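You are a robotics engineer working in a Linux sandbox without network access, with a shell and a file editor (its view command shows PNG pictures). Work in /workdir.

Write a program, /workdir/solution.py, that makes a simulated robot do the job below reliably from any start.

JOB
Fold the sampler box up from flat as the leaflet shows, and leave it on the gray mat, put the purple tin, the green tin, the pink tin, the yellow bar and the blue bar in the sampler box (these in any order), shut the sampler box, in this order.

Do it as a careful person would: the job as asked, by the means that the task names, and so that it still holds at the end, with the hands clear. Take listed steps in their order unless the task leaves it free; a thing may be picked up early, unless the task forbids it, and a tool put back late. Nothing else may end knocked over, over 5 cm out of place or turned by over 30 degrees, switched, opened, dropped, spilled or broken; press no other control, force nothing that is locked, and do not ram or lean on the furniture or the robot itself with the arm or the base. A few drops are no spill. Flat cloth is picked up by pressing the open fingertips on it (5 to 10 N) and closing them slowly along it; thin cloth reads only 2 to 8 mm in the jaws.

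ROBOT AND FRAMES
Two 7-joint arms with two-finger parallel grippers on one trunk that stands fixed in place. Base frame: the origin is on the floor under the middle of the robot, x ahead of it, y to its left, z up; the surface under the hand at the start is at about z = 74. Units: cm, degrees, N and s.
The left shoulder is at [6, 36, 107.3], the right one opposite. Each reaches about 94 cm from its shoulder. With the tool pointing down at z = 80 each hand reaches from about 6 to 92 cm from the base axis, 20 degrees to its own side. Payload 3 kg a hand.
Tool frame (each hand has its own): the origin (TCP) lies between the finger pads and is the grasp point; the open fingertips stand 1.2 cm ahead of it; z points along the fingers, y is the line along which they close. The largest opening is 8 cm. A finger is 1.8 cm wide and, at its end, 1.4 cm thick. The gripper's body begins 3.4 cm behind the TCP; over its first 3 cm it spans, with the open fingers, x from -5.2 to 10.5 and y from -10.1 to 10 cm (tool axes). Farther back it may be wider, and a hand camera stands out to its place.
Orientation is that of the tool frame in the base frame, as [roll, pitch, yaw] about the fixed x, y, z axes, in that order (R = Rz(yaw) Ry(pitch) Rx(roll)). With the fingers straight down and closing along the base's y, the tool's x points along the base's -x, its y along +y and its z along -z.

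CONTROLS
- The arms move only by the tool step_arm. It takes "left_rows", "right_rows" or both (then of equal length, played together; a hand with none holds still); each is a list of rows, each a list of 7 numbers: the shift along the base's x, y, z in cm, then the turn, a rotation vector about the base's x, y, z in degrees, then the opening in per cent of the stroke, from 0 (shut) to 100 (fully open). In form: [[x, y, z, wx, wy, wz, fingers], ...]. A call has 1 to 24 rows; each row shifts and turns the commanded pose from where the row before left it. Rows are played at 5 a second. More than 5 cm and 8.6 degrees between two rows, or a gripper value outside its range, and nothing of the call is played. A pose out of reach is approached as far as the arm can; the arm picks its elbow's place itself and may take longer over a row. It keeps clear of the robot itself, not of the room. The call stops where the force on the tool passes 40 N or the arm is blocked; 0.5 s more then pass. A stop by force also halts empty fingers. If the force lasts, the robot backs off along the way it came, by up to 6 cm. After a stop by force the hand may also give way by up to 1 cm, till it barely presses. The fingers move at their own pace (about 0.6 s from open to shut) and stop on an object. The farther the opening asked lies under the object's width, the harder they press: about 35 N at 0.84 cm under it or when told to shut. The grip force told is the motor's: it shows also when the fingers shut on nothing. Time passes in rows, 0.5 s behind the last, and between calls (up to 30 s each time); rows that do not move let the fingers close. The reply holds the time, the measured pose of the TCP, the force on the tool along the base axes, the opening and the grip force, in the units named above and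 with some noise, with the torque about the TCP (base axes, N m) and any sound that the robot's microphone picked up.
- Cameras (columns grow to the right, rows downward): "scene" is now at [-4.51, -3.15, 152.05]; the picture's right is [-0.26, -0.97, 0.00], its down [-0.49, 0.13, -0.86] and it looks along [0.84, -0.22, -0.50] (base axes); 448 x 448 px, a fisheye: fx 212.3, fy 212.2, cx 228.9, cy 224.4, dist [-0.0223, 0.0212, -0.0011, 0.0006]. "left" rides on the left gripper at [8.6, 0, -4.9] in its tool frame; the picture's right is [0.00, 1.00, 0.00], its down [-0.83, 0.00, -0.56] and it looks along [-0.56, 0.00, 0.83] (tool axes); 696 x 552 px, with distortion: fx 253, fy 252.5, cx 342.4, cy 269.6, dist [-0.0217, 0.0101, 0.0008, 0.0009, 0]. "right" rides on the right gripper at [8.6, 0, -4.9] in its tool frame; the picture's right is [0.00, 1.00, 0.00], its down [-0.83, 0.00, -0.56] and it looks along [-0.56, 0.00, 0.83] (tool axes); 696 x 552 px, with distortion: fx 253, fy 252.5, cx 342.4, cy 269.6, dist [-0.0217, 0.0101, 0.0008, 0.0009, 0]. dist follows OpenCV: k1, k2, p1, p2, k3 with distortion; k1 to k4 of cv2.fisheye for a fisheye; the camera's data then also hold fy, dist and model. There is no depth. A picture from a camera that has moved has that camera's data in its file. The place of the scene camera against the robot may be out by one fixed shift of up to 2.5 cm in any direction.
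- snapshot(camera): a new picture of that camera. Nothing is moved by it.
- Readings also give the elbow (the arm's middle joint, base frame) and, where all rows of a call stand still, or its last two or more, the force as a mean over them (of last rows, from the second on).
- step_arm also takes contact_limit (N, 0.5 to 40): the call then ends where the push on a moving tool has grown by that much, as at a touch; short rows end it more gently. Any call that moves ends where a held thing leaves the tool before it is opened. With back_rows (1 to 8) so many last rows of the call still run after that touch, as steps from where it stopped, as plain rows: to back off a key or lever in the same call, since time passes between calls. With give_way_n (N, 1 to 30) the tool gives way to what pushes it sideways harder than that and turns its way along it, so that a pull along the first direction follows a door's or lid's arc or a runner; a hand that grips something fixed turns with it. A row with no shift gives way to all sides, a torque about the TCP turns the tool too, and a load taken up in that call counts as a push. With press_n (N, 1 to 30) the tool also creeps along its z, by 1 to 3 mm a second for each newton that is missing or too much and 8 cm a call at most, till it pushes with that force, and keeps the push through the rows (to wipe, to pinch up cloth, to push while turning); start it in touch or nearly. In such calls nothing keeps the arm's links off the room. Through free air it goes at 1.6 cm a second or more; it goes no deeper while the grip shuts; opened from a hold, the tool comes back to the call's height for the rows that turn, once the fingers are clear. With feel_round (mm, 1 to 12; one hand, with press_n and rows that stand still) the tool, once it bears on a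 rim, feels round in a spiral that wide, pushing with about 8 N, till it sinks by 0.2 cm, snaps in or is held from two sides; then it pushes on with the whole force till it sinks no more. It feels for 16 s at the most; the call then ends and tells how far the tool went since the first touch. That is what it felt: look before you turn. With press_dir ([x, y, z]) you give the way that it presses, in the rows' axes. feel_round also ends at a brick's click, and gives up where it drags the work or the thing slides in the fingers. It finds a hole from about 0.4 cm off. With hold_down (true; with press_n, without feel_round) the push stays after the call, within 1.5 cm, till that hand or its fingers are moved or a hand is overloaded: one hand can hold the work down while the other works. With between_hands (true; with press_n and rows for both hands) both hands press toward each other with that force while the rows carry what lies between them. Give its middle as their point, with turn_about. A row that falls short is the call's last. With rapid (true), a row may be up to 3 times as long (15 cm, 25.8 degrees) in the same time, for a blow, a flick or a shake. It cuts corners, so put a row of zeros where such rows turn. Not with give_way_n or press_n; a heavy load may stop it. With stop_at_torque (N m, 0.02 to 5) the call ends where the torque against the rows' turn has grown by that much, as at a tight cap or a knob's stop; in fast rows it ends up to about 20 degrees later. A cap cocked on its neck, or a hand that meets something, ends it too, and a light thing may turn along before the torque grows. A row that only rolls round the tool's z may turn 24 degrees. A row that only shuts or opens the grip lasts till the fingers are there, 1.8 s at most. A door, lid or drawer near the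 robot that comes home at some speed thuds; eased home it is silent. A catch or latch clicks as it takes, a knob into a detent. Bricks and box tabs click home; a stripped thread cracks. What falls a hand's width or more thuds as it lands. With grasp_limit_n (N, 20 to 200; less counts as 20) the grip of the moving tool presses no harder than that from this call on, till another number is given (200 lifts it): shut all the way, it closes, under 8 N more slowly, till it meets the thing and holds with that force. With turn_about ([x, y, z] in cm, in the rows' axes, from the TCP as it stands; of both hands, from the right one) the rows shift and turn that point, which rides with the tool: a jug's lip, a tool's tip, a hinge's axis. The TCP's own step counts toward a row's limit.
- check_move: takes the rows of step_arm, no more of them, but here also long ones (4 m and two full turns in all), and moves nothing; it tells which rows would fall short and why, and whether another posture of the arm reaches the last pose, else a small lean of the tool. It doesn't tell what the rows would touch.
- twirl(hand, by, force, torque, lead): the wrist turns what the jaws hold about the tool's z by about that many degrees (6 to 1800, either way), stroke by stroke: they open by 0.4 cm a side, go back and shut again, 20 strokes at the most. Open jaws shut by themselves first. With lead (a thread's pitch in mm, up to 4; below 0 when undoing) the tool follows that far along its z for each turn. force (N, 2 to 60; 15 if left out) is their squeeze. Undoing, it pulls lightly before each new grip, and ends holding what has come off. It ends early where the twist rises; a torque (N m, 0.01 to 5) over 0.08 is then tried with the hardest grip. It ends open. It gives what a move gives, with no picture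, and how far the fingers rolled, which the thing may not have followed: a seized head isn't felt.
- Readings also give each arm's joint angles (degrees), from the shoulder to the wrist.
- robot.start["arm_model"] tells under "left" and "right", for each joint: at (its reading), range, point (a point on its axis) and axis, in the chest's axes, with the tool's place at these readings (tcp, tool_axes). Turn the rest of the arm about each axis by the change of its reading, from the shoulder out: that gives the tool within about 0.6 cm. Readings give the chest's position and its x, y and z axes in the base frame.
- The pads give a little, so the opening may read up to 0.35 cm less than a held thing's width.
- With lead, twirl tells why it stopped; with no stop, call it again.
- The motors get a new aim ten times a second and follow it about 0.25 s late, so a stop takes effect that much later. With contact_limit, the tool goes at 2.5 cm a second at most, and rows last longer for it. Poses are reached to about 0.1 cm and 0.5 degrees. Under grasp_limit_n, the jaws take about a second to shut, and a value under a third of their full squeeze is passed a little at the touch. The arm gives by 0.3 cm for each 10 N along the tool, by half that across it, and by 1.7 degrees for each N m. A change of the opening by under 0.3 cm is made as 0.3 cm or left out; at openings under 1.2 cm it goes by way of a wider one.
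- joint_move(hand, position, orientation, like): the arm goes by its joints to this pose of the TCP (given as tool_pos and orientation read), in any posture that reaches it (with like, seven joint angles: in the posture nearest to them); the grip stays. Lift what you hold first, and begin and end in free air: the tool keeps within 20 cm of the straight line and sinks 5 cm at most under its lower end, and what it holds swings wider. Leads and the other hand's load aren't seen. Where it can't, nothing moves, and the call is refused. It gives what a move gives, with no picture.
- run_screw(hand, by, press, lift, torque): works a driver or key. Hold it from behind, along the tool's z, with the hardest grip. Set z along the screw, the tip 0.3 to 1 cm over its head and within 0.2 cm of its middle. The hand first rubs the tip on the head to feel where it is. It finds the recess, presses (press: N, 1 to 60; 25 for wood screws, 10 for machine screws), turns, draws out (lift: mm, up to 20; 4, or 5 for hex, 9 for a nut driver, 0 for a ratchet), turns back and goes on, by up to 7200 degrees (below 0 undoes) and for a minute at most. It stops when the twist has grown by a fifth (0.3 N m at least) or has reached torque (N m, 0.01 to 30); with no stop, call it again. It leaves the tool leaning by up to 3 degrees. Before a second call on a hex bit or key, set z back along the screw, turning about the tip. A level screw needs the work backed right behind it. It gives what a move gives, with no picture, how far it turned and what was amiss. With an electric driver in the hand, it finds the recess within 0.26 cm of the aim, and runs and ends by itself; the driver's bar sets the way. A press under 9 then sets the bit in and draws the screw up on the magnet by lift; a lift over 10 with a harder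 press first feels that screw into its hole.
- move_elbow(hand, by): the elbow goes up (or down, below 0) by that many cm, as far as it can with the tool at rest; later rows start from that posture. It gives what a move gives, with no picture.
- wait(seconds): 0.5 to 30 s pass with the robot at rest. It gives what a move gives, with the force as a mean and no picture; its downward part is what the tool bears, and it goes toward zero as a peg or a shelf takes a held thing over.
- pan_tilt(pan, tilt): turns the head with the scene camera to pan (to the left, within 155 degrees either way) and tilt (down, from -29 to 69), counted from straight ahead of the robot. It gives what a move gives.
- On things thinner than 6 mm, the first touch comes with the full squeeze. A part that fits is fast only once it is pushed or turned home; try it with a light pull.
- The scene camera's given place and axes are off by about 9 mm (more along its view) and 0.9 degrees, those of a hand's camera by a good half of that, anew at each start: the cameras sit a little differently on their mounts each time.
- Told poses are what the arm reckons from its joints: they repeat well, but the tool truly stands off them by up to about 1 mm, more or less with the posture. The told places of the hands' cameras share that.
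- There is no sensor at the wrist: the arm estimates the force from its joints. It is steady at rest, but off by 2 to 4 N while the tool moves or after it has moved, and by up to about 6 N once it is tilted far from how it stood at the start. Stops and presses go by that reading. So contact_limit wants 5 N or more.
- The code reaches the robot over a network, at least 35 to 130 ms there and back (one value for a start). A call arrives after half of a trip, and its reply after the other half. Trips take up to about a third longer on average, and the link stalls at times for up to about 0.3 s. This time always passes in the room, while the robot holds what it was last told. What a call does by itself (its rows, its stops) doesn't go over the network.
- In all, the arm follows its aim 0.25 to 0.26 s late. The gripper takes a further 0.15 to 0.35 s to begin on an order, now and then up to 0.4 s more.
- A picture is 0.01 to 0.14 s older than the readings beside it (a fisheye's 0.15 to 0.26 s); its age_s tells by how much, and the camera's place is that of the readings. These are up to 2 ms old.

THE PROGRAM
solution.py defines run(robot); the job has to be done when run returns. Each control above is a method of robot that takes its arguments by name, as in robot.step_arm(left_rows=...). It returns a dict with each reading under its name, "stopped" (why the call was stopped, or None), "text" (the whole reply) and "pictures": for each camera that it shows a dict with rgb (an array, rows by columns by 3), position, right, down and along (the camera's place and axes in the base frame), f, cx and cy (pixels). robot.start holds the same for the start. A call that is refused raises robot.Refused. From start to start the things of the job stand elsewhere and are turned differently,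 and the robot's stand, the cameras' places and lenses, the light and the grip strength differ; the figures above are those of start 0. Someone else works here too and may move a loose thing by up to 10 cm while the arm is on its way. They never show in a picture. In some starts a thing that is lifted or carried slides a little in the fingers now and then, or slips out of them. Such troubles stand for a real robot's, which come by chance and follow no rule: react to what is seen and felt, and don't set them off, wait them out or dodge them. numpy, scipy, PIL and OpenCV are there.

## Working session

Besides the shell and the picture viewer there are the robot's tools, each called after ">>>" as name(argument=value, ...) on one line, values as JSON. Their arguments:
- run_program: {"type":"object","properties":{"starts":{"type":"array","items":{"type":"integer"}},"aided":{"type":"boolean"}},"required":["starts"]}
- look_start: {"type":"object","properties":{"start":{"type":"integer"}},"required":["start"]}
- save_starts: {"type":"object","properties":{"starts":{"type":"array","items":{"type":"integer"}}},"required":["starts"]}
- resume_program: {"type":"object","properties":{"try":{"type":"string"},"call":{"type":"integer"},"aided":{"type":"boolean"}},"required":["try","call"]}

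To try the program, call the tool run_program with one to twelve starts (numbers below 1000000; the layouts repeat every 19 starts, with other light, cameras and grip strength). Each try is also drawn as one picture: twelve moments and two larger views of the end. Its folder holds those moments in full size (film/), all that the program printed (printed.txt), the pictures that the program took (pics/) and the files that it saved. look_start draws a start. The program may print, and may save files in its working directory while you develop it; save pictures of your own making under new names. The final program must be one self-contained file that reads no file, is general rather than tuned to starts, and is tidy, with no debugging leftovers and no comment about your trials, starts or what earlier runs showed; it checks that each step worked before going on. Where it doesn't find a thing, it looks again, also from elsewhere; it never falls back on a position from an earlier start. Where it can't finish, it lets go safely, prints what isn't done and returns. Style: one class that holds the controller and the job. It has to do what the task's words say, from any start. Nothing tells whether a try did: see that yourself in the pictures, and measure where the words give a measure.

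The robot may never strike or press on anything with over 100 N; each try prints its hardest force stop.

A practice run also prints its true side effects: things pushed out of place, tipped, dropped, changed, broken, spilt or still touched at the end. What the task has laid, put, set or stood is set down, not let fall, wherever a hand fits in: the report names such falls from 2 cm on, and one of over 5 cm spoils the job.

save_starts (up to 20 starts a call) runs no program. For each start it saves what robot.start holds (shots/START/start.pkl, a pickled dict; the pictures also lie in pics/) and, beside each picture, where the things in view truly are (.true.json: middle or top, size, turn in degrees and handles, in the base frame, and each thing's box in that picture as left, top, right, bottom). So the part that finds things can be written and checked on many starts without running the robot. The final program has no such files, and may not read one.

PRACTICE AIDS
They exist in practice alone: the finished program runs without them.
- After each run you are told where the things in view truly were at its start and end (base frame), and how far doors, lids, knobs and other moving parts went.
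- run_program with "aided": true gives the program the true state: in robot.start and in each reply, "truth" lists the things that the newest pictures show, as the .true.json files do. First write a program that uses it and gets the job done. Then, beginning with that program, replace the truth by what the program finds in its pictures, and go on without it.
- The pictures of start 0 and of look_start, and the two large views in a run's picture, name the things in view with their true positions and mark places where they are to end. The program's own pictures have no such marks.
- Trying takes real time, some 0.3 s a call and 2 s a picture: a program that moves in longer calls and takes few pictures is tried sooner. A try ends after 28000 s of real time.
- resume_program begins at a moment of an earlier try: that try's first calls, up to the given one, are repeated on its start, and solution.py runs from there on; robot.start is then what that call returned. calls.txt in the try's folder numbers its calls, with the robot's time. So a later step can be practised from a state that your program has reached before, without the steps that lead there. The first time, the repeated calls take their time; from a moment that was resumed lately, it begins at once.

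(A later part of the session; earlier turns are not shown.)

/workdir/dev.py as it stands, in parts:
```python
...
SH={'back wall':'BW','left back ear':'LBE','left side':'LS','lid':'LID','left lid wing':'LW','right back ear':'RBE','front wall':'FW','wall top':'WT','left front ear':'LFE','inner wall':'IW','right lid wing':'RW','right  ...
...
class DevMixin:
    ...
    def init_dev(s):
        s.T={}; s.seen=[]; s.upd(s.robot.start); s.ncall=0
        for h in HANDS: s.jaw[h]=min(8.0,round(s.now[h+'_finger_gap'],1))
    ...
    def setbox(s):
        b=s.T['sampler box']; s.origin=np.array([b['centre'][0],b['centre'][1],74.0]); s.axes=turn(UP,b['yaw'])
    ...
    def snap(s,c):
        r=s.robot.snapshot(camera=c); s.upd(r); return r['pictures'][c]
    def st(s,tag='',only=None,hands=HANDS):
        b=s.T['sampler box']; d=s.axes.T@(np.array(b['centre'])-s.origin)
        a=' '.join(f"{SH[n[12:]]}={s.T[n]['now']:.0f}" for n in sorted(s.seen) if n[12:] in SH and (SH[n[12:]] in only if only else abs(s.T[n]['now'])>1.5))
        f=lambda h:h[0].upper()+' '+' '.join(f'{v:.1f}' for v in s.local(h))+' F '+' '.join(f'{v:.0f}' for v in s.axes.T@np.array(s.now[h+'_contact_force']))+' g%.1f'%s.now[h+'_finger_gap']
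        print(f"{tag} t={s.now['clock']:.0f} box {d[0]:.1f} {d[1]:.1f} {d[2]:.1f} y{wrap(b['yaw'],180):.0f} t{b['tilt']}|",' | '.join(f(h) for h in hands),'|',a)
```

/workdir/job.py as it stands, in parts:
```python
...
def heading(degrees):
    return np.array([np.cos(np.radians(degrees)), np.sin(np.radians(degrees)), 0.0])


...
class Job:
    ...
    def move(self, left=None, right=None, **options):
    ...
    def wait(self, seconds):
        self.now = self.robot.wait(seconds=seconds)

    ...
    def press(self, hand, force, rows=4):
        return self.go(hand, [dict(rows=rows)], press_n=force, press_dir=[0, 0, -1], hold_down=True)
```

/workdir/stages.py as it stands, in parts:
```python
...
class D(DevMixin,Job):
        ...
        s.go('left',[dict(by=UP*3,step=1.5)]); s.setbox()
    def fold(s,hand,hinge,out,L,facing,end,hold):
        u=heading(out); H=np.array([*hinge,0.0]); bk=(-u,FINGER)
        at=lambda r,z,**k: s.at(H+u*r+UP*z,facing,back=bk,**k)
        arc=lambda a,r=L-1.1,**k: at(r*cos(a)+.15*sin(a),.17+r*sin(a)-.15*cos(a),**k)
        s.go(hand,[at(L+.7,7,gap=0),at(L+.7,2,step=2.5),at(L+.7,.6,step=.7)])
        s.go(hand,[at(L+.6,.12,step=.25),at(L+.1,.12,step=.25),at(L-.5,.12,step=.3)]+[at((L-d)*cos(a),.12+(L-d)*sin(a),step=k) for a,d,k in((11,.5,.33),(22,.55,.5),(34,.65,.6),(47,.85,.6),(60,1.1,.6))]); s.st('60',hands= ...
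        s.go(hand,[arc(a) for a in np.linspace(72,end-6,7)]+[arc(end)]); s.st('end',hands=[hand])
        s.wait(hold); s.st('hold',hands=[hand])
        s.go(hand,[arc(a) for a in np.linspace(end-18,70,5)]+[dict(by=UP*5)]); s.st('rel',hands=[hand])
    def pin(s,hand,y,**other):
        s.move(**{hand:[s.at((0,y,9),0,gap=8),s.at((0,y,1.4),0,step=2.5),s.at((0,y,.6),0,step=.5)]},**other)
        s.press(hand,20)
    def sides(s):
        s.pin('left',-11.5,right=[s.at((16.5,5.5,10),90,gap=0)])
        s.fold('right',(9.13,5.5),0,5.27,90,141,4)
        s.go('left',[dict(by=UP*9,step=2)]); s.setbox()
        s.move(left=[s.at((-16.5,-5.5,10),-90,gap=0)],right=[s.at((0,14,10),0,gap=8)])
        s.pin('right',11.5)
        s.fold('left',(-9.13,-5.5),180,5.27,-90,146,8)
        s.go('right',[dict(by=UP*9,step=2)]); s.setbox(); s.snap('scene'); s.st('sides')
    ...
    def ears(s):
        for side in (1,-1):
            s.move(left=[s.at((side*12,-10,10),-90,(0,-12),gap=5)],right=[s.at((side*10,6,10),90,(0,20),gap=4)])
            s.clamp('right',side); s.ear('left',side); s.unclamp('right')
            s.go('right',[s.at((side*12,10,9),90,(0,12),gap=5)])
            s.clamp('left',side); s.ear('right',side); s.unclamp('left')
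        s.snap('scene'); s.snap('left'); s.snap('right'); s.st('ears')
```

>>> run_program(starts=[8], aided=true)

```text
start 8: the program ran to its end; ended at 142 s after 57 calls; force stops 0; side effects: none; picture: runs/022_start8/film.png
truly, at the start (base frame, cm): sampler box middle [58.5, -7.8, 74.2], turned 174.0 degrees; gray mat top [57.1, -6.0, 74.0], turned -90.0 degrees; purple tin middle [58.8, 23.8, 75.9], turned -125.0 degrees; sampler box inside top [58.5, -7.9, 74.3], turned 174.0 degrees; green tin middle [51.4, 29.0, 75.9], turned -125.0 degrees; pink tin middle [44.1, 34.1, 75.9], turned -125.0 degrees; yellow bar middle [59.9, 32.3, 75.9], turned -125.0 degrees; blue bar middle [51.7, 38.0, 75.9], turned -125.0 degrees; cream prep board middle [53.6, 32.0, 74.5], turned -125.0 degrees; sampler box back wall middle [57.3, -17.9, 74.2], turned to -0.0 degrees (shut 90.0, open 0.0); sampler box right side middle [46.8, -6.4, 74.2], turned to -0.0 degrees (shut 90.0, open 0.0); sampler box right back ear middle [45.7, -16.5, 74.2], turned to 0.0 degrees (shut 90.0, open 0.0); sampler box left side middle [70.2, -9.1, 74.2], turned to -0.0 degrees (shut 90.0, open 0.0); sampler box front wall middle [59.6, 2.4, 74.2], turned to -0.0 degrees (shut 90.0, open 0.0); sampler box left back ear middle [69.0, -19.2, 74.2], turned to 0.0 degrees (shut 90.0, open 0.0); sampler box lid middle [56.2, -27.6, 74.2], turned to 0.0 degrees (shut 90.0, open 0.0)
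truly, at the end (base frame, cm): sampler box middle [51.8, -8.8, 74.2], turned -178.0 degrees; gray mat top [57.1, -6.0, 74.0], turned -90.0 degrees; purple tin middle [58.8, 23.8, 75.9], turned -125.0 degrees; sampler box inside top [51.8, -9.0, 74.3], turned -178.0 degrees; green tin middle [51.4, 29.0, 75.9], turned -125.0 degrees; pink tin middle [44.1, 34.1, 75.9], turned -125.0 degrees; yellow bar middle [59.9, 32.3, 75.9], turned -125.0 degrees; blue bar middle [51.7, 38.0, 75.9], turned -125.0 degrees; sampler box left back ear middle [58.4, -15.7, 76.9], turned to 93.9 degrees (shut 90.0, open 0.0); sampler box left front ear middle [57.8, -1.5, 76.9], turned to 93.0 degrees (shut 90.0, open 0.0); sampler box left side middle [61.0, -8.5, 76.8], turned to 87.7 degrees (shut 90.0, open 0.0); sampler box back wall middle [52.1, -19.0, 74.2], turned to -0.1 degrees (shut 90.0, open 0.0); sampler box front wall middle [51.4, 1.4, 74.2], turned to 0.1 degrees (shut 90.0, open 0.0); sampler box left lid wing middle [63.2, -28.7, 74.2], turned to 0.0 degrees (shut 90.0, open 0.0); sampler box wall top middle [51.3, 4.3, 74.2], turned to -0.0 degrees (shut 90.0, open 0.0); sampler box lid middle [52.5, -28.8, 74.2], turned to 0.1 degrees (shut 90.0, open 0.0)
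truly, parts that move: sampler box back wall turns from 90 (shut) to 0 (open) degrees: -0 at the start, -0.1 to -0 on the way, -0.1 at the end; sampler box right side turns from 90 (shut) to 0 (open) degrees: -0 at the start, -0 to 12.2 on the way, 12.2 at the end; sampler box right back ear turns from 90 (shut) to 0 (open) degrees: 0 at the start, 0 to 0 on the way, 0 at the end; sampler box left side turns from 90 (shut) to 0 (open) degrees: -0 at the start, -0 to 147.4 on the way, 87.7 at the end; sampler box front wall turns from 90 (shut) to 0 (open) degrees: -0 at the start, -0 to 0.1 on the way, 0.1 at the end; sampler box left back ear turns from 90 (shut) to 0 (open) degrees: 0 at the start, -27.7 to 172 on the way, 93.9 at the end; sampler box lid turns from 90 (shut) to 0 (open) degrees: 0 at the start, 0 to 0.1 on the way, 0.1 at the end; sampler box lid flap turns from 90 (shut) to 0 (open) degrees: 0 at the start, 0 to 0 on the way, 0 at the end
drag t=10 box 5.0 1.3 0.2 y178 t0| L 6.9 0.0 0.3 F -5 -2 8 g8.0 | 
drag t=12 box 6.6 1.8 0.2 y180 t0| L 9.1 0.7 0.3 F -6 -1 8 g8.0 | 
drag t=13 box 7.1 2.0 0.2 y180 t0| L 9.7 0.8 0.3 F -6 -0 7 g8.0 | 
60 t=24 box -0.6 0.0 0.2 y181 t0| R 12.6 5.6 3.8 F 2 0 -0 g0.0 | RS=12
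end t=27 box -0.6 0.0 0.2 y181 t0| R 7.5 5.5 3.0 F 2 -0 -0 g0.0 | RS=12
hold t=31 box -0.6 0.0 0.2 y181 t0| R 7.5 5.5 3.0 F 2 -0 -0 g0.0 | RS=12
rel t=33 box -0.6 0.0 0.2 y181 t0| R 12.1 5.5 9.0 F 1 1 -0 g0.0 | RS=12
60 t=47 box 0.1 -0.1 0.2 y182 t0| L -13.2 -5.7 4.3 F -11 -4 8 g0.0 | LS=54
end t=49 box 0.2 -0.1 0.2 y182 t0| L -7.1 -5.4 2.5 F -11 1 7 g0.0 | LBE=-13 LFE=-13 LS=143
hold t=58 box 0.3 -0.1 0.2 y182 t0| L -6.9 -5.4 2.3 F -10 1 5 g0.0 | LBE=-28 LFE=-28 LS=147
rel t=60 box 0.2 -0.1 0.2 y182 t0| L -11.8 -5.5 8.7 F -3 1 0 g0.0 | LBE=-12 LFE=-12 LS=87
sides t=61 box 0.0 0.0 0.2 y182 t0| L -12.2 -5.1 8.7 F -3 1 -0 g0.0 | R -0.2 11.6 8.5 F 1 2 -1 g8.0 | LBE=-12 LFE=-12 LS=87
clamp t=70 box 0.0 0.0 0.2 y182 t0| R 9.3 5.0 3.1 F 3 1 -0 g0.0 | RS=12
swept t=73 box 0.0 0.0 0.2 y182 t0| L 9.0 -5.3 3.2 F -2 1 -1 g5.0 | RS=12
pinch t=77 box 0.0 0.0 0.2 y182 t0| L 8.9 -3.9 3.1 F -1 2 -0 g0.6 | RS=12
ear t=80 box 0.0 0.0 0.2 y182 t0| L 8.8 -9.0 8.5 F -1 1 0 g5.0 | RS=12
clamp t=88 box 0.0 0.0 0.2 y182 t0| L 9.2 -5.0 3.0 F -2 1 0 g1.1 | RS=12
swept t=91 box 0.0 0.0 0.2 y182 t0| R 9.0 5.3 3.2 F 2 -0 -1 g5.0 | RS=12
pinch t=97 box 0.0 0.0 0.2 y182 t0| R 8.9 3.9 3.2 F 1 1 0 g1.2 | RS=12
ear t=99 box 0.0 0.0 0.2 y182 t0| R 8.8 8.9 8.6 F 1 1 -0 g5.0 | RS=12
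clamp t=109 box -0.1 0.0 0.2 y182 t0| R -9.3 5.0 3.0 F 1 -1 -1 g0.2 | LBE=-12 LFE=-12 LS=90
swept t=113 box 0.0 0.0 0.2 y182 t0| L -9.0 -5.3 3.2 F -3 1 1 g5.0 | LBE=-12 LFE=139 LS=90
pinch t=118 box -0.1 -0.1 0.2 y182 t0| L -8.8 -3.8 3.2 F 1 0 2 g0.8 | LBE=-12 LFE=172 LS=90
ear t=121 box 0.0 0.0 0.2 y182 t0| L -8.9 -9.0 8.5 F -2 1 -0 g5.0 | LBE=-12 LFE=96 LS=90
clamp t=128 box 0.0 0.0 0.2 y182 t0| L -9.3 -5.0 3.0 F -1 2 0 g1.0 | LBE=-12 LFE=93 LS=87
swept t=132 box -0.2 -0.1 0.2 y182 t0| R -9.0 5.3 3.2 F 2 1 0 g5.0 | LBE=135 LFE=93 LS=90
pinch t=136 box -0.1 -0.2 0.2 y181 t0| R -8.9 3.9 3.2 F -1 -1 1 g0.8 | LBE=172 LFE=93 LS=90
ear t=139 box -0.2 -0.1 0.2 y182 t0| R -8.7 8.9 8.5 F 2 1 -0 g5.0 | LBE=94 LFE=93 LS=90
ears t=142 box -0.2 -0.1 0.2 y182 t0| L -9.3 -5.0 8.5 F -0 1 -1 g3.0 | R -8.8 8.9 8.5 F 2 0 1 g5.0 | LBE=94 LFE=93 LS=88
```

```bash
cd /workdir && python - <<'EOF'
s=open('stages.py').read()
a=s.index("    def fold("); b=s.index("    def pin(")
s=s[:a]+'''    def lift(s,hand,H,u,L,facing):
        at=lambda r,z,**k: s.at(H+u*r+UP*z,facing,back=(-u,FINGER),**k)
        s.go(hand,[at(L+.7,7,gap=0),at(L+.7,2,step=2.5),at(L+.7,.6,step=.7)])
        start=[at(L+.6,.12,step=.25),at(L+.1,.12,step=.25),at(L-.5,.12,step=.3)]
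        s.go(hand,start+[at(L*cos(a)-.5,.12+L*sin(a),step=k) for a,k in((10,.33),(20,.5),(29,.5))]+[at(L+.6,L*sin(29),step=.9),at(L+.6,.6,step=1)]); s.st('one',hands=[hand])
        s.go(hand,start+[at(L*cos(a)-.55,L*sin(a)-.75,step=k) for a,k in((22,.4),(35,.5),(48,.6),(60,.6))]); s.st('two',hands=[hand])
    def fold(s,hand,hinge,out,L,facing,end,hold):
        u=heading(out); H=np.array([*hinge,0.0])
        s.lift(hand,H,u,L,facing)
        arc=lambda a,r=L-1.1,**k: s.at(H+u*(r*cos(a)+.15*sin(a))+UP*(.17+r*sin(a)-.15*cos(a)),facing,back=(-u,FINGER),**k)
        s.go(hand,[arc(a) for a in np.linspace(72,end-6,7)]+[arc(end)]); s.st('end',hands=[hand])
        s.wait(hold); s.st('hold',hands=[hand])
        s.go(hand,[arc(a) for a in np.linspace(end-18,70,5)]+[dict(by=UP*5)]); s.st('rel',hands=[hand])
'''+s[b:]
s=s.replace("s.press(hand,20)","s.press(hand,26)").replace("90,141,4)","90,146,5)").replace("-90,146,8)","-90,146,5)")
s+='''    def front(s):
        s.setbox()
        s.move(left=[dict(by=UP*3),s.at((5,-21,10),0,gap=0)],right=[dict(by=UP*3),s.at((0,7.2,10),90,gap=0),s.at((0,7.2,2.2),90,step=2),s.at((0,7.2,1.3),90,step=.4)])
        s.press('right',20); s.st('palm'); s.setbox()
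        u=heading(-90)
        s.lift('left',np.array([5,-13.1,0]),u,5.7,0)
        at=lambda y,z,g,lean=0,**k: s.at((5,-7.56-y,z),0,(0,-lean),back=(-u,FINGER+g/2),gap=g,ramp=True,**k)
        for w in [at(6.5,5.3,0,step=.7),at(4.5,6.8,0,step=.7),at(2,8,0,step=.7),at(-.5,8.8,3,5,step=.9),at(-3,8.8,6,10,step=.9),at(-4.5,7.5,7,10,step=.7),at(-5.2,5.7,7,10,step=.6),at(-5.0,4.4,6,10,step=.5),at(-4.3,3.4,4,10,step=.5)]:
            s.go('left',[w]); s.st('f',hands=['left'],only=('FW','WT','IW','LFE','RFE','LS','RS'))
        s.snap('right'); s.snap('left')
'''
open('stages.py','w').write(s)
EOF
cat > solution.py <<'EOF'
import sys
sys.path.insert(0,'/workdir')
from stages import *
def run(robot):
    s=D(robot); s.init_dev(); s.snap('scene'); s.snap('left'); s.setbox()
    s.sides()
    q=s.st; s.st=lambda *a,**k: q(*a,**k) if a[0]=='ears' else None
    s.ears(); s.st=q
    s.front()
EOF
head -12 runs/022_start8/calls.txt
```

```text
1 1.2 s pan_tilt
2 3.4 s step_arm
3 3.5 s snapshot
4 7.7 s step_arm
5 10.2 s step_arm
6 11.8 s step_arm
7 13.4 s step_arm
8 14.4 s step_arm
9 17.4 s step_arm
10 18.8 s step_arm
11 20.4 s step_arm
12 24.4 s step_arm
```

>>> resume_program(try="022_start8", call=8, aided=true)

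```text
start 8: the program ran to its end; ended at 176 s after 69 calls; force stops 1, the hardest at 40 N; side effects: sampler is still touched; sampler back is still touched; sampler left back ear is still touched; picture: runs/023_start8/film.png
truly, at the start (base frame, cm): sampler box middle [58.5, -7.8, 74.2], turned 174.0 degrees; gray mat top [57.1, -6.0, 74.0], turned -90.0 degrees; purple tin middle [58.8, 23.8, 75.9], turned -125.0 degrees; sampler box inside top [58.5, -7.9, 74.3], turned 174.0 degrees; green tin middle [51.4, 29.0, 75.9], turned -125.0 degrees; pink tin middle [44.1, 34.1, 75.9], turned -125.0 degrees; yellow bar middle [59.9, 32.3, 75.9], turned -125.0 degrees; blue bar middle [51.7, 38.0, 75.9], turned -125.0 degrees; cream prep board middle [53.6, 32.0, 74.5], turned -125.0 degrees; sampler box back wall middle [57.3, -17.9, 74.2], turned to -0.0 degrees (shut 90.0, open 0.0); sampler box right side middle [46.8, -6.4, 74.2], turned to -0.0 degrees (shut 90.0, open 0.0); sampler box right back ear middle [45.7, -16.5, 74.2], turned to 0.0 degrees (shut 90.0, open 0.0); sampler box left side middle [70.2, -9.1, 74.2], turned to -0.0 degrees (shut 90.0, open 0.0); sampler box front wall middle [59.6, 2.4, 74.2], turned to -0.0 degrees (shut 90.0, open 0.0); sampler box left back ear middle [69.0, -19.2, 74.2], turned to 0.0 degrees (shut 90.0, open 0.0); sampler box lid middle [56.2, -27.6, 74.2], turned to 0.0 degrees (shut 90.0, open 0.0)
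truly, at the end (base frame, cm): sampler box middle [54.0, -8.8, 74.2], turned -174.0 degrees; gray mat top [57.1, -6.0, 74.0], turned -90.0 degrees; purple tin middle [58.8, 23.8, 75.9], turned -125.0 degrees; sampler box inside top [54.0, -9.0, 74.3], turned -174.0 degrees; green tin middle [51.4, 29.0, 75.9], turned -125.0 degrees; pink tin middle [44.1, 34.1, 75.9], turned -125.0 degrees; yellow bar middle [59.9, 32.3, 75.9], turned -125.0 degrees; blue bar middle [51.7, 38.0, 75.9], turned -125.0 degrees; sampler box back wall middle [55.1, -19.0, 74.2], turned to 0.1 degrees (shut 90.0, open 0.0); sampler box left back ear middle [60.9, -15.1, 76.7], turned to 95.9 degrees (shut 90.0, open 0.0); sampler box front wall middle [52.9, 1.3, 74.4], turned to 6.3 degrees (shut 90.0, open 0.0); sampler box right front ear middle [41.6, 0.1, 75.5], turned to 0.9 degrees (shut 90.0, open 0.0); sampler box wall top middle [52.6, 4.2, 74.8], turned to -0.7 degrees (shut 90.0, open 0.0); sampler box inner wall middle [52.4, 6.2, 76.7], turned to 40.6 degrees (shut 90.0, open 0.0); sampler box right side middle [42.7, -10.0, 75.5], turned to 29.5 degrees (shut 90.0, open 0.0); sampler box left front ear middle [59.3, -1.0, 76.7], turned to 90.7 degrees (shut 90.0, open 0.0)
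truly, parts that move: sampler box back wall turns from 90 (shut) to 0 (open) degrees: -0 at the start, -0.1 to 0.1 on the way, 0.1 at the end; sampler box right side turns from 90 (shut) to 0 (open) degrees: -0 at the start, -0 to 48 on the way, 29.5 at the end; sampler box right back ear turns from 90 (shut) to 0 (open) degrees: 0 at the start, 0 to 0 on the way, -0 at the end; sampler box left side turns from 90 (shut) to 0 (open) degrees: -0 at the start, -0 to 143.4 on the way, 91.7 at the end; sampler box front wall turns from 90 (shut) to 0 (open) degrees: -0 at the start, -0.1 to 11 on the way, 6.3 at the end; sampler box left back ear turns from 90 (shut) to 0 (open) degrees: 0 at the start, -16.2 to 172 on the way, 95.9 at the end; sampler box lid turns from 90 (shut) to 0 (open) degrees: 0 at the start, 0 to 0 on the way, -0 at the end; sampler box lid flap turns from 90 (shut) to 0 (open) degrees: 0 at the start, 0 to 0 on the way, 0 at the end
one t=25 box -0.4 0.1 0.2 y181 t0| R 16.4 5.6 0.6 F 1 0 0 g0.0 | RS=2
two t=29 box -0.7 0.2 0.2 y181 t0| R 13.0 5.6 4.0 F 13 5 8 g0.0 | RS=48
  STOP stopped in row 3 (left hand): the force on the tool passed its limit at 40 N (the readings are from after the stop); the commanded pose is now the measured one
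end t=30 box -1.8 -0.1 0.2 y184 t0| R 12.0 5.6 4.3 F 1 1 -1 g0.0 | RS=34
hold t=35 box -1.8 -0.1 0.2 y184 t0| R 12.0 5.6 4.4 F 1 0 -0 g0.0 | RS=34
rel t=37 box -1.8 -0.1 0.2 y184 t0| R 12.2 5.4 9.1 F 2 1 -1 g0.0 | RS=34
one t=51 box 0.1 -0.0 0.2 y185 t0| L -16.4 -5.5 0.5 F -0 -0 -1 g0.0 | LS=6
two t=55 box 0.1 -0.1 0.2 y185 t0| L -12.9 -5.6 4.0 F -7 1 4 g0.0 | LS=60
end t=57 box 0.1 -0.1 0.2 y185 t0| L -7.2 -5.4 2.7 F -8 1 7 g0.0 | LBE=-8 LFE=-8 LS=141
hold t=62 box 0.1 -0.1 0.2 y185 t0| L -7.1 -5.4 2.6 F -8 1 5 g0.0 | LBE=-16 LFE=-16 LS=143
rel t=64 box 0.1 -0.1 0.2 y185 t0| L -11.9 -5.6 8.7 F -0 -1 1 g0.0 | LBE=-4 LFE=-4 LS=83
sides t=66 box 0.0 0.0 0.2 y185 t0| L -12.2 -5.1 8.7 F -2 -0 1 g0.0 | R 0.1 11.6 8.2 F 2 0 -0 g8.0 | LBE=-4 LFE=-4 LS=83
ears t=148 box 0.0 0.0 0.2 y185 t0| L -9.1 -4.9 8.5 F -3 1 -0 g3.0 | R -8.8 8.9 8.6 F 1 1 -1 g5.0 | LBE=96 LFE=91 LS=84
palm t=153 box -0.7 0.1 0.2 y185 t0| L 5.1 -21.0 10.0 F -1 -0 0 g0.0 | R -0.2 7.1 0.4 F 5 2 15 g0.0 | LBE=97 LS=92 RS=30
one t=159 box -0.1 0.1 0.2 y186 t0| L 5.0 -20.8 0.7 F -3 -0 1 g0.0 | LBE=97 LS=92
two t=164 box -0.1 0.2 0.2 y186 t0| L 4.9 -17.0 4.6 F 0 -8 11 g0.0 | IW=52 LBE=97 LS=92 WT=7
f t=165 box -0.1 0.2 0.2 y186 t0| L 4.9 -15.3 5.2 F -5 -2 6 g0.0 | FW=-0 IW=72 LS=92 RFE=1 WT=8
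f t=166 box -0.1 0.2 0.2 y186 t0| L 5.1 -13.4 6.5 F -2 -3 0 g0.0 | FW=11 IW=79 LS=92 RFE=1 WT=11
f t=168 box -0.1 0.2 0.2 y186 t0| L 5.1 -10.9 8.1 F -2 -0 1 g0.0 | FW=6 IW=42 LS=92 RFE=1 WT=-1
f t=169 box -0.1 0.1 0.2 y186 t0| L 5.0 -9.9 8.5 F -0 -1 2 g3.0 | FW=6 IW=41 LS=92 RFE=1 WT=-1
f t=171 box -0.1 0.1 0.2 y186 t0| L 5.0 -9.0 8.0 F 1 -1 -1 g6.0 | FW=6 IW=41 LS=92 RFE=1 WT=-1
f t=172 box -0.1 0.1 0.2 y186 t0| L 5.0 -7.9 6.7 F -1 1 -2 g7.0 | FW=6 IW=41 LS=92 RFE=1 WT=-1
f t=173 box -0.1 0.1 0.2 y186 t0| L 5.0 -7.2 4.8 F -2 2 -0 g7.0 | FW=6 IW=41 RFE=1 RS=30 WT=-1
  !! hand clearance 0.7
f t=174 box -0.1 0.1 0.2 y186 t0| L 5.0 -6.9 3.7 F -2 1 -1 g6.0 | FW=6 IW=41 RFE=1 RS=30 WT=-1
  !! hand clearance 0.7
f t=175 box -0.1 0.1 0.2 y186 t0| L 5.0 -6.6 2.8 F -2 2 -2 g4.4 | FW=6 IW=41 LFE=91 RFE=1 RS=30 WT=-1
```

```bash
cd /workdir && python - <<'EOF'
s=open('stages.py').read()
a=s.index("    def lift("); b=s.index("    def fold(")
s=s[:a]+'''    def lift(s,hand,H,u,L,facing,arc):
        at=lambda r,z,**k: s.at(H+u*r+UP*z,facing,back=(-u,FINGER),**k)
        s.setbox()
        s.go(hand,[at(L+.7,7,gap=0),at(L+.7,2,step=2.5),at(L+.7,.6,step=.7)]); s.st('pre')
        start=[at(L+.6,.12,step=.25),at(L+.1,.12,step=.25),at(L-.6,.12,step=.35)]
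        s.go(hand,start+[at(L*cos(a)-.6,.12+L*sin(a),step=k) for a,k in((10,.33),(20,.5),(29,.5))]+[at(L+.6,L*sin(29),step=.9),at(L+.6,.6,step=1)]); s.st('one',hands=[hand])
        s.go(hand,start+[at(r,z,step=.55) for r,z in arc],contact_limit=14); s.st('two',hands=[hand])
'''+s[b:]
s=s.replace("s.lift(hand,H,u,L,facing)\n","s.lift(hand,H,u,L,facing,[(L*cos(a)-.5,L*sin(a)-.4) for a in (20,32,44,56,68)])\n")
s=s.replace("np.linspace(72,end-6,7)","np.linspace(84,end-6,6)")
a=s.index("        s.lift('left',np.array([5,-13.1,0])"); b=s.index("            s.go('left',[w])")
s=s[:a]+'''        s.lift('left',np.array([5,-13.1,0]),u,5.7,0,[(10.55*cos(a)-5.54,10.55*sin(a)-.6) for a in (15,30,45,60)])
        at=lambda y,z,g,lean=0,**k: s.at((5,-7.56-y,z),0,(0,-lean),back=(-u,FINGER+g/2),gap=g,ramp=True,**k)
        for w in [at(2.5,8.7,0,step=.7),at(-.5,8.8,3,5,step=.9),at(-3,8.6,6,10,step=.9),at(-4.5,7.5,7,10,step=.7),at(-5.2,5.7,7,10,step=.6),at(-5.0,4.4,6,10,step=.5)]:
'''+s[b:]
open('stages.py','w').write(s)
EOF
```

```text
(no output)
```

>>> resume_program(try="022_start8", call=8, aided=true)

```text
start 8: the program ran to its end; ended at 179 s after 67 calls; force stops 0; side effects: sampler right side is still touched; sampler right back ear is still touched; sampler left side is still touched; sampler left back ear is still touched; picture: runs/024_start8/film.png
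truly, at the start (base frame, cm): sampler box middle [58.5, -7.8, 74.2], turned 174.0 degrees; gray mat top [57.1, -6.0, 74.0], turned -90.0 degrees; purple tin middle [58.8, 23.8, 75.9], turned -125.0 degrees; sampler box inside top [58.5, -7.9, 74.3], turned 174.0 degrees; green tin middle [51.4, 29.0, 75.9], turned -125.0 degrees; pink tin middle [44.1, 34.1, 75.9], turned -125.0 degrees; yellow bar middle [59.9, 32.3, 75.9], turned -125.0 degrees; blue bar middle [51.7, 38.0, 75.9], turned -125.0 degrees; cream prep board middle [53.6, 32.0, 74.5], turned -125.0 degrees; sampler box back wall middle [57.3, -17.9, 74.2], turned to -0.0 degrees (shut 90.0, open 0.0); sampler box right side middle [46.8, -6.4, 74.2], turned to -0.0 degrees (shut 90.0, open 0.0); sampler box right back ear middle [45.7, -16.5, 74.2], turned to 0.0 degrees (shut 90.0, open 0.0); sampler box left side middle [70.2, -9.1, 74.2], turned to -0.0 degrees (shut 90.0, open 0.0); sampler box front wall middle [59.6, 2.4, 74.2], turned to -0.0 degrees (shut 90.0, open 0.0); sampler box left back ear middle [69.0, -19.2, 74.2], turned to 0.0 degrees (shut 90.0, open 0.0); sampler box lid middle [56.2, -27.6, 74.2], turned to 0.0 degrees (shut 90.0, open 0.0)
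truly, at the end (base frame, cm): sampler box middle [51.7, -9.2, 74.2], turned -178.0 degrees; gray mat top [57.1, -6.0, 74.0], turned -90.0 degrees; purple tin middle [58.8, 23.8, 75.9], turned -125.0 degrees; sampler box inside top [51.7, -9.4, 74.3], turned -178.0 degrees; green tin middle [51.4, 29.0, 75.9], turned -125.0 degrees; pink tin middle [44.1, 34.1, 75.9], turned -125.0 degrees; yellow bar middle [59.9, 32.3, 75.9], turned -125.0 degrees; blue bar middle [51.7, 38.0, 75.9], turned -125.0 degrees; sampler box right front ear middle [45.1, -2.2, 76.9], turned to 89.4 degrees (shut 90.0, open 0.0); sampler box back wall middle [52.1, -19.4, 74.2], turned to 0.0 degrees (shut 90.0, open 0.0); sampler box right back ear middle [45.6, -16.3, 76.9], turned to 98.9 degrees (shut 90.0, open 0.0); sampler box left back ear middle [58.4, -15.8, 76.9], turned to 98.1 degrees (shut 90.0, open 0.0); sampler box front wall middle [51.2, 1.0, 74.2], turned to -0.0 degrees (shut 90.0, open 0.0); sampler box right side middle [42.5, -9.6, 76.8], turned to 87.8 degrees (shut 90.0, open 0.0); sampler box wall top middle [51.1, 3.9, 74.2], turned to 7.7 degrees (shut 90.0, open 0.0); sampler box inner wall middle [51.0, 6.7, 74.5], turned to -1.6 degrees (shut 90.0, open 0.0)
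truly, parts that move: sampler box back wall turns from 90 (shut) to 0 (open) degrees: -0 at the start, -0.2 to 0.2 on the way, 0 at the end; sampler box right side turns from 90 (shut) to 0 (open) degrees: -0 at the start, -0 to 140.2 on the way, 87.8 at the end; sampler box right back ear turns from 90 (shut) to 0 (open) degrees: 0 at the start, -8.7 to 172 on the way, 98.9 at the end; sampler box left side turns from 90 (shut) to 0 (open) degrees: -0 at the start, -0 to 140.5 on the way, 88 at the end; sampler box front wall turns from 90 (shut) to 0 (open) degrees: -0 at the start, -0 to 0.1 on the way, -0 at the end; sampler box left back ear turns from 90 (shut) to 0 (open) degrees: 0 at the start, -9.5 to 172 on the way, 98.1 at the end; sampler box lid turns from 90 (shut) to 0 (open) degrees: 0 at the start, -0.1 to 0 on the way, -0.1 at the end; sampler box wall top turns from 90 (shut) to 0 (open) degrees: 0 at the start, -0.1 to 7.7 on the way, 7.7 at the end
pre t=21 box 0.0 0.0 0.2 y180 t0| L 0.0 -11.4 0.3 F 6 -4 26 g8.0 | R 16.5 5.5 0.7 F 1 1 -0 g0.0 | 
one t=25 box -0.4 0.1 0.2 y181 t0| R 16.4 5.5 0.6 F 1 -0 1 g0.0 | RS=4
two t=30 box -0.4 0.1 0.2 y181 t0| R 12.2 5.5 4.6 F 6 2 4 g0.0 | RS=65
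end t=32 box -0.4 0.1 0.2 y181 t0| R 7.1 5.4 2.7 F 4 -1 6 g0.0 | RBE=-5 RFE=-5 RS=139
hold t=38 box -0.4 0.1 0.2 y181 t0| R 7.0 5.4 2.7 F 2 -1 6 g0.0 | RBE=-9 RFE=-9 RS=140
rel t=40 box -0.4 0.1 0.2 y181 t0| R 12.1 5.5 8.9 F 2 0 -0 g0.0 | RS=81
pre t=49 box 0.0 0.0 0.2 y181 t0| L -16.5 -5.5 0.6 F -1 2 2 g0.0 | R -0.0 11.4 0.3 F 9 3 26 g8.0 | 
one t=53 box 0.1 -0.1 0.2 y181 t0| L -16.4 -5.5 0.7 F -2 1 1 g0.0 | LS=7
two t=58 box 0.1 -0.1 0.2 y181 t0| L -12.1 -5.6 4.5 F -6 2 -2 g0.0 | LS=72
end t=60 box 0.1 -0.1 0.2 y181 t0| L -7.2 -5.4 3.0 F -5 -1 5 g0.0 | LBE=-5 LFE=-5 LS=139
hold t=66 box -0.0 -0.1 0.2 y181 t0| L -7.2 -5.4 2.9 F -4 -1 4 g0.0 | LBE=-10 LFE=-10 LS=140
rel t=68 box -0.0 -0.1 0.2 y181 t0| L -12.0 -5.6 8.8 F -1 -1 -1 g0.0 | LS=82
sides t=70 box 0.0 0.0 0.2 y181 t0| L -12.2 -5.5 8.7 F -1 -2 2 g0.0 | R -0.1 11.5 8.4 F 3 -0 -0 g8.0 | LS=82 RS=81
ears t=153 box -0.1 0.1 0.2 y182 t0| L -9.2 -5.0 8.5 F -3 1 -1 g3.0 | R -8.8 8.9 8.5 F 2 0 -0 g5.0 | LBE=94 LFE=89 LS=82 RBE=96
palm t=158 box -0.1 0.1 0.2 y183 t0| L 5.1 -20.9 10.0 F -1 0 1 g0.0 | R -0.2 7.1 0.9 F 4 1 18 g0.0 | LBE=96 LS=84 RBE=97 RS=87
pre t=159 box 0.0 0.0 0.2 y182 t0| L 5.0 -20.9 0.6 F -3 -0 1 g0.0 | R 0.0 7.0 0.9 F 4 0 21 g0.0 | LBE=96 LS=84 RBE=98 RS=87
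one t=164 box -0.1 0.2 0.2 y183 t0| L 5.0 -20.8 0.7 F -3 0 1 g0.0 | LBE=98 LS=88 RBE=99 RS=88
two t=171 box -0.1 0.3 0.2 y183 t0| L 5.1 -14.3 8.5 F -1 2 -1 g0.0 | IW=-2 LBE=98 LS=88 RBE=99 RFE=89 RS=88 WT=8
f t=172 box -0.1 0.2 0.2 y183 t0| L 5.0 -11.4 8.7 F -2 0 1 g0.0 | FW=-0 IW=-2 RFE=89 RS=88 WT=8
f t=174 box -0.1 0.2 0.2 y183 t0| L 4.9 -10.1 8.5 F -4 1 -0 g3.0 | FW=-0 LS=88 RFE=89 RS=88 WT=8
f t=175 box -0.1 0.2 0.2 y183 t0| L 5.1 -8.8 7.9 F -1 -0 -2 g6.0 | FW=-0 LS=88 RFE=89 RS=88 WT=8
f t=176 box -0.1 0.2 0.2 y182 t0| L 5.0 -7.9 6.6 F -1 -0 -1 g7.0 | FW=-0 LS=88 RFE=89 RS=88 WT=8
  !! hand clearance 1.0
f t=178 box -0.1 0.2 0.2 y182 t0| L 5.0 -7.2 4.9 F -1 -1 0 g7.0 | FW=-0 IW=-2 RFE=89 RS=88 WT=8
  !! hand clearance 0.9
f t=179 box -0.1 0.2 0.2 y182 t0| L 5.0 -6.9 3.6 F -2 -2 -2 g6.0 | FW=-0 IW=-2 RFE=89 RS=88 WT=8
```

```bash
cd /workdir && grep -n "15[0-9]\.\|16[0-9]\." runs/024_start8/calls.txt | head -20; python - <<'EOF'
s=open('dev.py').read()
s=s.replace('''a=' '.join(f"{SH[n[12:]]}={s.T[n]['now']:.0f}" for n in sorted(s.seen) if''','''a=' '.join(f"{SH[n[12:]]}={s.T[n]['now']:.0f}"+('' if n in s.seen else '?') for n in sorted(s.T if only else s.seen) if''')
open('dev.py','w').write(s)
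EOF
ls runs/024_start8/pics | tail
```

```text
57:57 150.2 s step_arm
58:58 152.6 s step_arm
59:59 152.7 s snapshot
60:60 152.8 s snapshot
61:61 152.9 s snapshot
62:62 156.1 s step_arm
63:63 157.5 s step_arm
64:64 159.1 s step_arm
65:65 163.9 s step_arm
66:66 169.3 s step_arm
080_scene.json
080_scene.png
081_left.json
081_left.png
082_right.json
082_right.png
097_right.json
097_right.png
098_left.json
098_left.png
```

View /workdir/runs/024_start8/film.png

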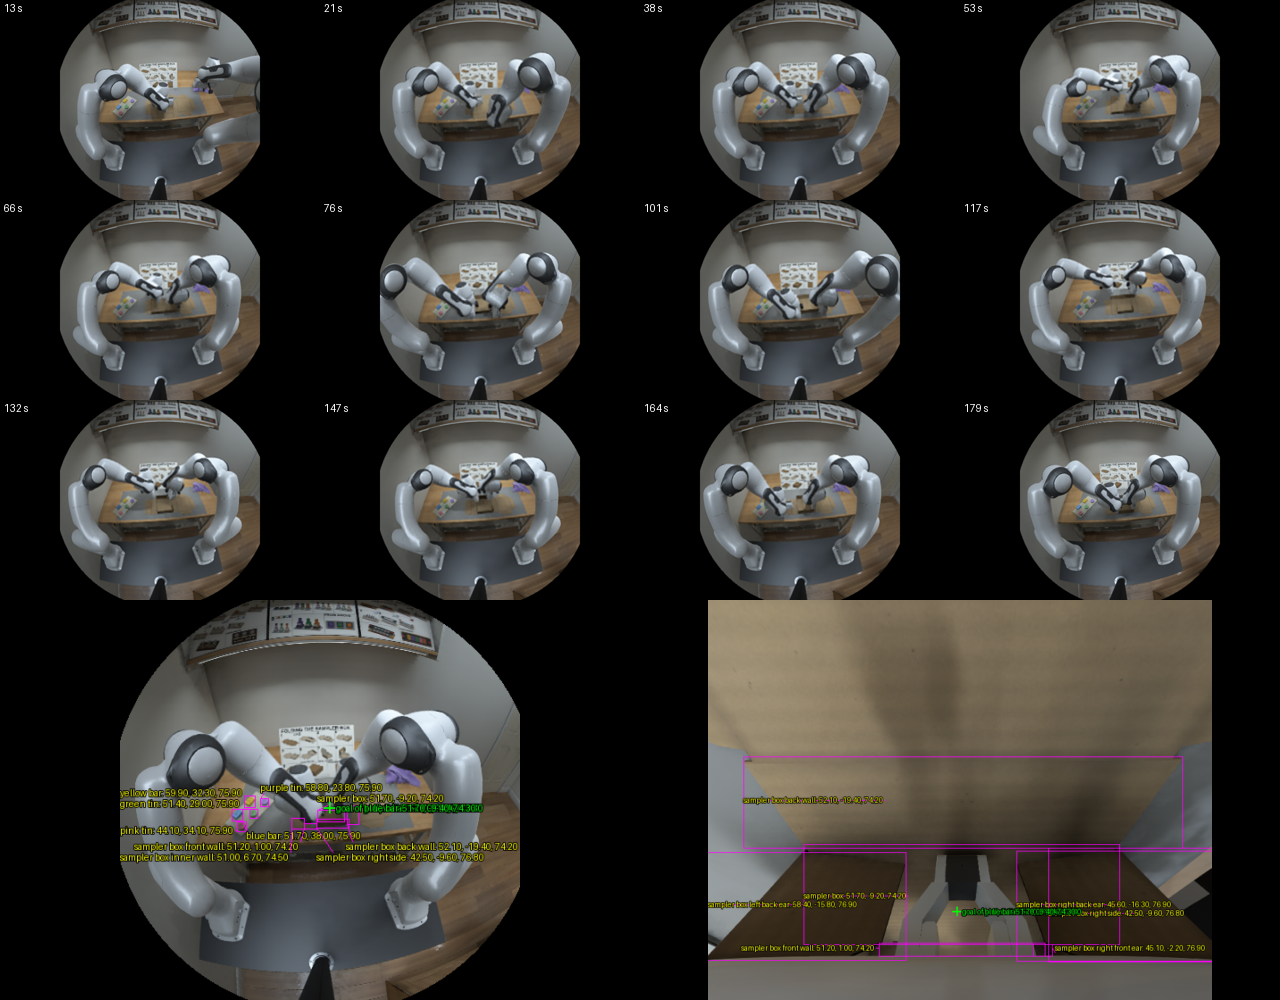

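```bash
cd /workdir && cat > solution.py <<'EOF'
import sys
sys.path.insert(0,'/workdir')
from stages import *
def run(robot):
    s=D(robot); s.init_dev(); s.snap('scene'); s.snap('left'); s.setbox()
    u=heading(-90); O=('FW','WT','IW')
    at=lambda y,z,x=5,**k: s.at((x,-7.56-y,z),0,back=(-u,FINGER),**k)
    def st(t): s.st(t,hands=['left'],only=O)
    E=11.24
    for inter in (.6,.9):
        s.setbox()
        s.go('left',[at(E+.6,.6,step=.7),at(E+.6,.12,step=.25),at(E+.1,.12,step=.25),at(E-inter,.12,step=.35),at(E-inter-.05,1.0,step=.3)]); st('a%.1f'%inter)
        s.go('left',[at(E+.6,1.0,step=.7)]); st('rel')
    s.setbox()
    s.go('left',[at(E+.6,.6,step=.7),at(E+.6,.12,step=.25),at(E+.1,.12,step=.25),at(E-.8,.12,step=.35),at(E-.85,1.0,step=.3),at(E-1.0,2,step=.5),at(E-1.4,3,step=.5)]); st('one')
    s.go('left',[at(E+.6,3,step=.9),at(E+.6,.6,step=1)]); st('rel')
    s.go('left',[at(E+.6,.12,step=.25),at(E-.6,.12,step=.35),at(10.5*cos(15),10.5*sin(15)-.6,step=.5)]); st('15')
    for a in (30,45,60):
        s.go('left',[at(10.5*cos(a),10.5*sin(a)-.6,step=.6)]); st(a)
    s.snap('left')
EOF
```

```text
(no output)
```

>>> resume_program(try="024_start8", call=64, aided=true)

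```text
start 8: the program ran to its end; ended at 180 s after 13 calls; force stops 0; side effects: sampler right side is still touched; sampler right back ear is still touched; sampler left side is still touched; sampler left back ear is still touched; picture: runs/025_start8/film.png
truly, at the start (base frame, cm): sampler box middle [58.5, -7.8, 74.2], turned 174.0 degrees; gray mat top [57.1, -6.0, 74.0], turned -90.0 degrees; purple tin middle [58.8, 23.8, 75.9], turned -125.0 degrees; sampler box inside top [58.5, -7.9, 74.3], turned 174.0 degrees; green tin middle [51.4, 29.0, 75.9], turned -125.0 degrees; pink tin middle [44.1, 34.1, 75.9], turned -125.0 degrees; yellow bar middle [59.9, 32.3, 75.9], turned -125.0 degrees; blue bar middle [51.7, 38.0, 75.9], turned -125.0 degrees; cream prep board middle [53.6, 32.0, 74.5], turned -125.0 degrees; sampler box back wall middle [57.3, -17.9, 74.2], turned to -0.0 degrees (shut 90.0, open 0.0); sampler box right side middle [46.8, -6.4, 74.2], turned to -0.0 degrees (shut 90.0, open 0.0); sampler box right back ear middle [45.7, -16.5, 74.2], turned to 0.0 degrees (shut 90.0, open 0.0); sampler box left side middle [70.2, -9.1, 74.2], turned to -0.0 degrees (shut 90.0, open 0.0); sampler box front wall middle [59.6, 2.4, 74.2], turned to -0.0 degrees (shut 90.0, open 0.0); sampler box left back ear middle [69.0, -19.2, 74.2], turned to 0.0 degrees (shut 90.0, open 0.0); sampler box lid middle [56.2, -27.6, 74.2], turned to 0.0 degrees (shut 90.0, open 0.0)
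truly, at the end (base frame, cm): sampler box middle [51.7, -9.4, 74.2], turned -178.0 degrees; gray mat top [57.1, -6.0, 74.0], turned -90.0 degrees; purple tin middle [58.8, 23.8, 75.9], turned -125.0 degrees; sampler box inside top [51.7, -9.6, 74.3], turned -178.0 degrees; green tin middle [51.4, 29.0, 75.9], turned -125.0 degrees; pink tin middle [44.1, 34.1, 75.9], turned -125.0 degrees; yellow bar middle [59.9, 32.3, 75.9], turned -125.0 degrees; blue bar middle [51.7, 38.0, 75.9], turned -125.0 degrees; sampler box back wall middle [52.1, -19.6, 74.2], turned to 0.0 degrees (shut 90.0, open 0.0); sampler box right back ear middle [45.6, -16.6, 76.9], turned to 96.2 degrees (shut 90.0, open 0.0); sampler box left back ear middle [58.4, -16.0, 76.9], turned to 98.5 degrees (shut 90.0, open 0.0); sampler box right front ear middle [45.1, -2.4, 76.9], turned to 89.4 degrees (shut 90.0, open 0.0); sampler box inner wall middle [51.1, 6.5, 74.8], turned to 13.4 degrees (shut 90.0, open 0.0); sampler box wall top middle [51.2, 3.7, 74.2], turned to 0.1 degrees (shut 90.0, open 0.0); sampler box right side middle [42.5, -9.8, 76.8], turned to 87.8 degrees (shut 90.0, open 0.0); sampler box front wall middle [51.3, 0.8, 74.2], turned to 0.0 degrees (shut 90.0, open 0.0)
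truly, parts that move: sampler box back wall turns from 90 (shut) to 0 (open) degrees: -0 at the start, -0.2 to 0.2 on the way, 0 at the end; sampler box right side turns from 90 (shut) to 0 (open) degrees: -0 at the start, -0 to 140.2 on the way, 87.8 at the end; sampler box right back ear turns from 90 (shut) to 0 (open) degrees: 0 at the start, -8.7 to 172 on the way, 96.2 at the end; sampler box left side turns from 90 (shut) to 0 (open) degrees: -0 at the start, -0 to 140.5 on the way, 88.1 at the end; sampler box front wall turns from 90 (shut) to 0 (open) degrees: -0 at the start, -0 to 3.6 on the way, 0 at the end; sampler box left back ear turns from 90 (shut) to 0 (open) degrees: 0 at the start, -9.5 to 172 on the way, 98.5 at the end; sampler box lid turns from 90 (shut) to 0 (open) degrees: 0 at the start, -0.1 to 0 on the way, -0 at the end; sampler box wall top turns from 90 (shut) to 0 (open) degrees: 0 at the start, -0.1 to 15.2 on the way, 0.1 at the end
a0.6 t=162 box 0.0 0.0 0.2 y183 t0| L 5.0 -19.8 1.0 F -1 -6 1 g0.0 | FW=2 IW=2 WT=2
rel t=163 box 0.0 0.0 0.2 y183 t0| L 5.0 -20.5 1.1 F -2 1 1 g0.0 | FW=0 IW=1 WT=1
a0.9 t=166 box -0.1 0.4 0.2 y182 t0| L 4.9 -19.5 1.0 F -4 -6 1 g0.0 | FW=4 IW=2 WT=3
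rel t=167 box -0.1 0.4 0.2 y182 t0| L 5.0 -20.6 1.0 F -2 0 0 g0.0 | FW=0 IW=1 WT=1
one t=171 box 0.0 0.1 0.2 y182 t0| L 5.0 -19.1 3.0 F 0 -8 0 g0.0 | FW=4 IW=13 WT=13
rel t=172 box 0.0 0.0 0.2 y182 t0| L 5.0 -20.5 0.6 F -1 0 1 g0.0 | FW=0 IW=0 WT=-0
15 t=175 box 0.0 0.0 0.2 y182 t0| L 5.0 -19.6 2.1 F -2 -10 0 g0.0 | FW=1 IW=9 WT=9
30 t=177 box 0.0 0.1 0.2 y182 t0| L 5.0 -17.8 4.7 F -2 -4 2 g0.0 | FW=1 IW=37 WT=15
45 t=178 box 0.0 0.0 0.2 y182 t0| L 5.0 -16.2 6.8 F -1 -0 -1 g0.0 | FW=0 IW=13 WT=0
60 t=180 box 0.0 0.0 0.2 y182 t0| L 5.1 -14.2 8.4 F -2 0 -0 g0.0 | FW=0 IW=13 WT=0
```

```bash
cd /workdir && cat > solution.py <<'EOF'
import sys
sys.path.insert(0,'/workdir')
from stages import *
def run(robot):
    s=D(robot); s.init_dev(); s.snap('scene'); s.snap('left'); s.setbox()
    u=heading(-90); O=('FW','WT','IW','LFE','RFE')
    at=lambda y,z,g=0,lean=0,**k: s.at((5,-7.56-y,z),0,(0,-lean),back=(-u,FINGER+g/2),gap=g,ramp=True,**k)
    def st(t): s.st(t,hands=['left'],only=O)
    E=11.24
    s.go('left',[at(E+.6,8,step=2),at(E+.6,.7,step=2),at(E+.6,.3,step=.25),at(E-.6,.3,step=.35),at(10.55*cos(15),10.55*sin(15)-.8,step=.5)]); st('15')
    for a in (30,45,60):
        s.go('left',[at(10.55*cos(a),10.55*sin(a)-.8,step=.6)]); st(a)
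    for w in [at(2.5,8.7,0,step=.7),at(-.5,8.8,3,5,step=.9),at(-3,8.6,6,10,step=.9),at(-4.5,7.5,7,10,step=.7),at(-5.2,5.7,7,10,step=.6),at(-5.0,4.4,6,10,step=.5)]:
        s.go('left',[w]); st('f')
    s.snap('left')
EOF
tail -2 runs/025_start8/calls.txt
```

```text
76 180.0 s step_arm
77 180.1 s snapshot
```

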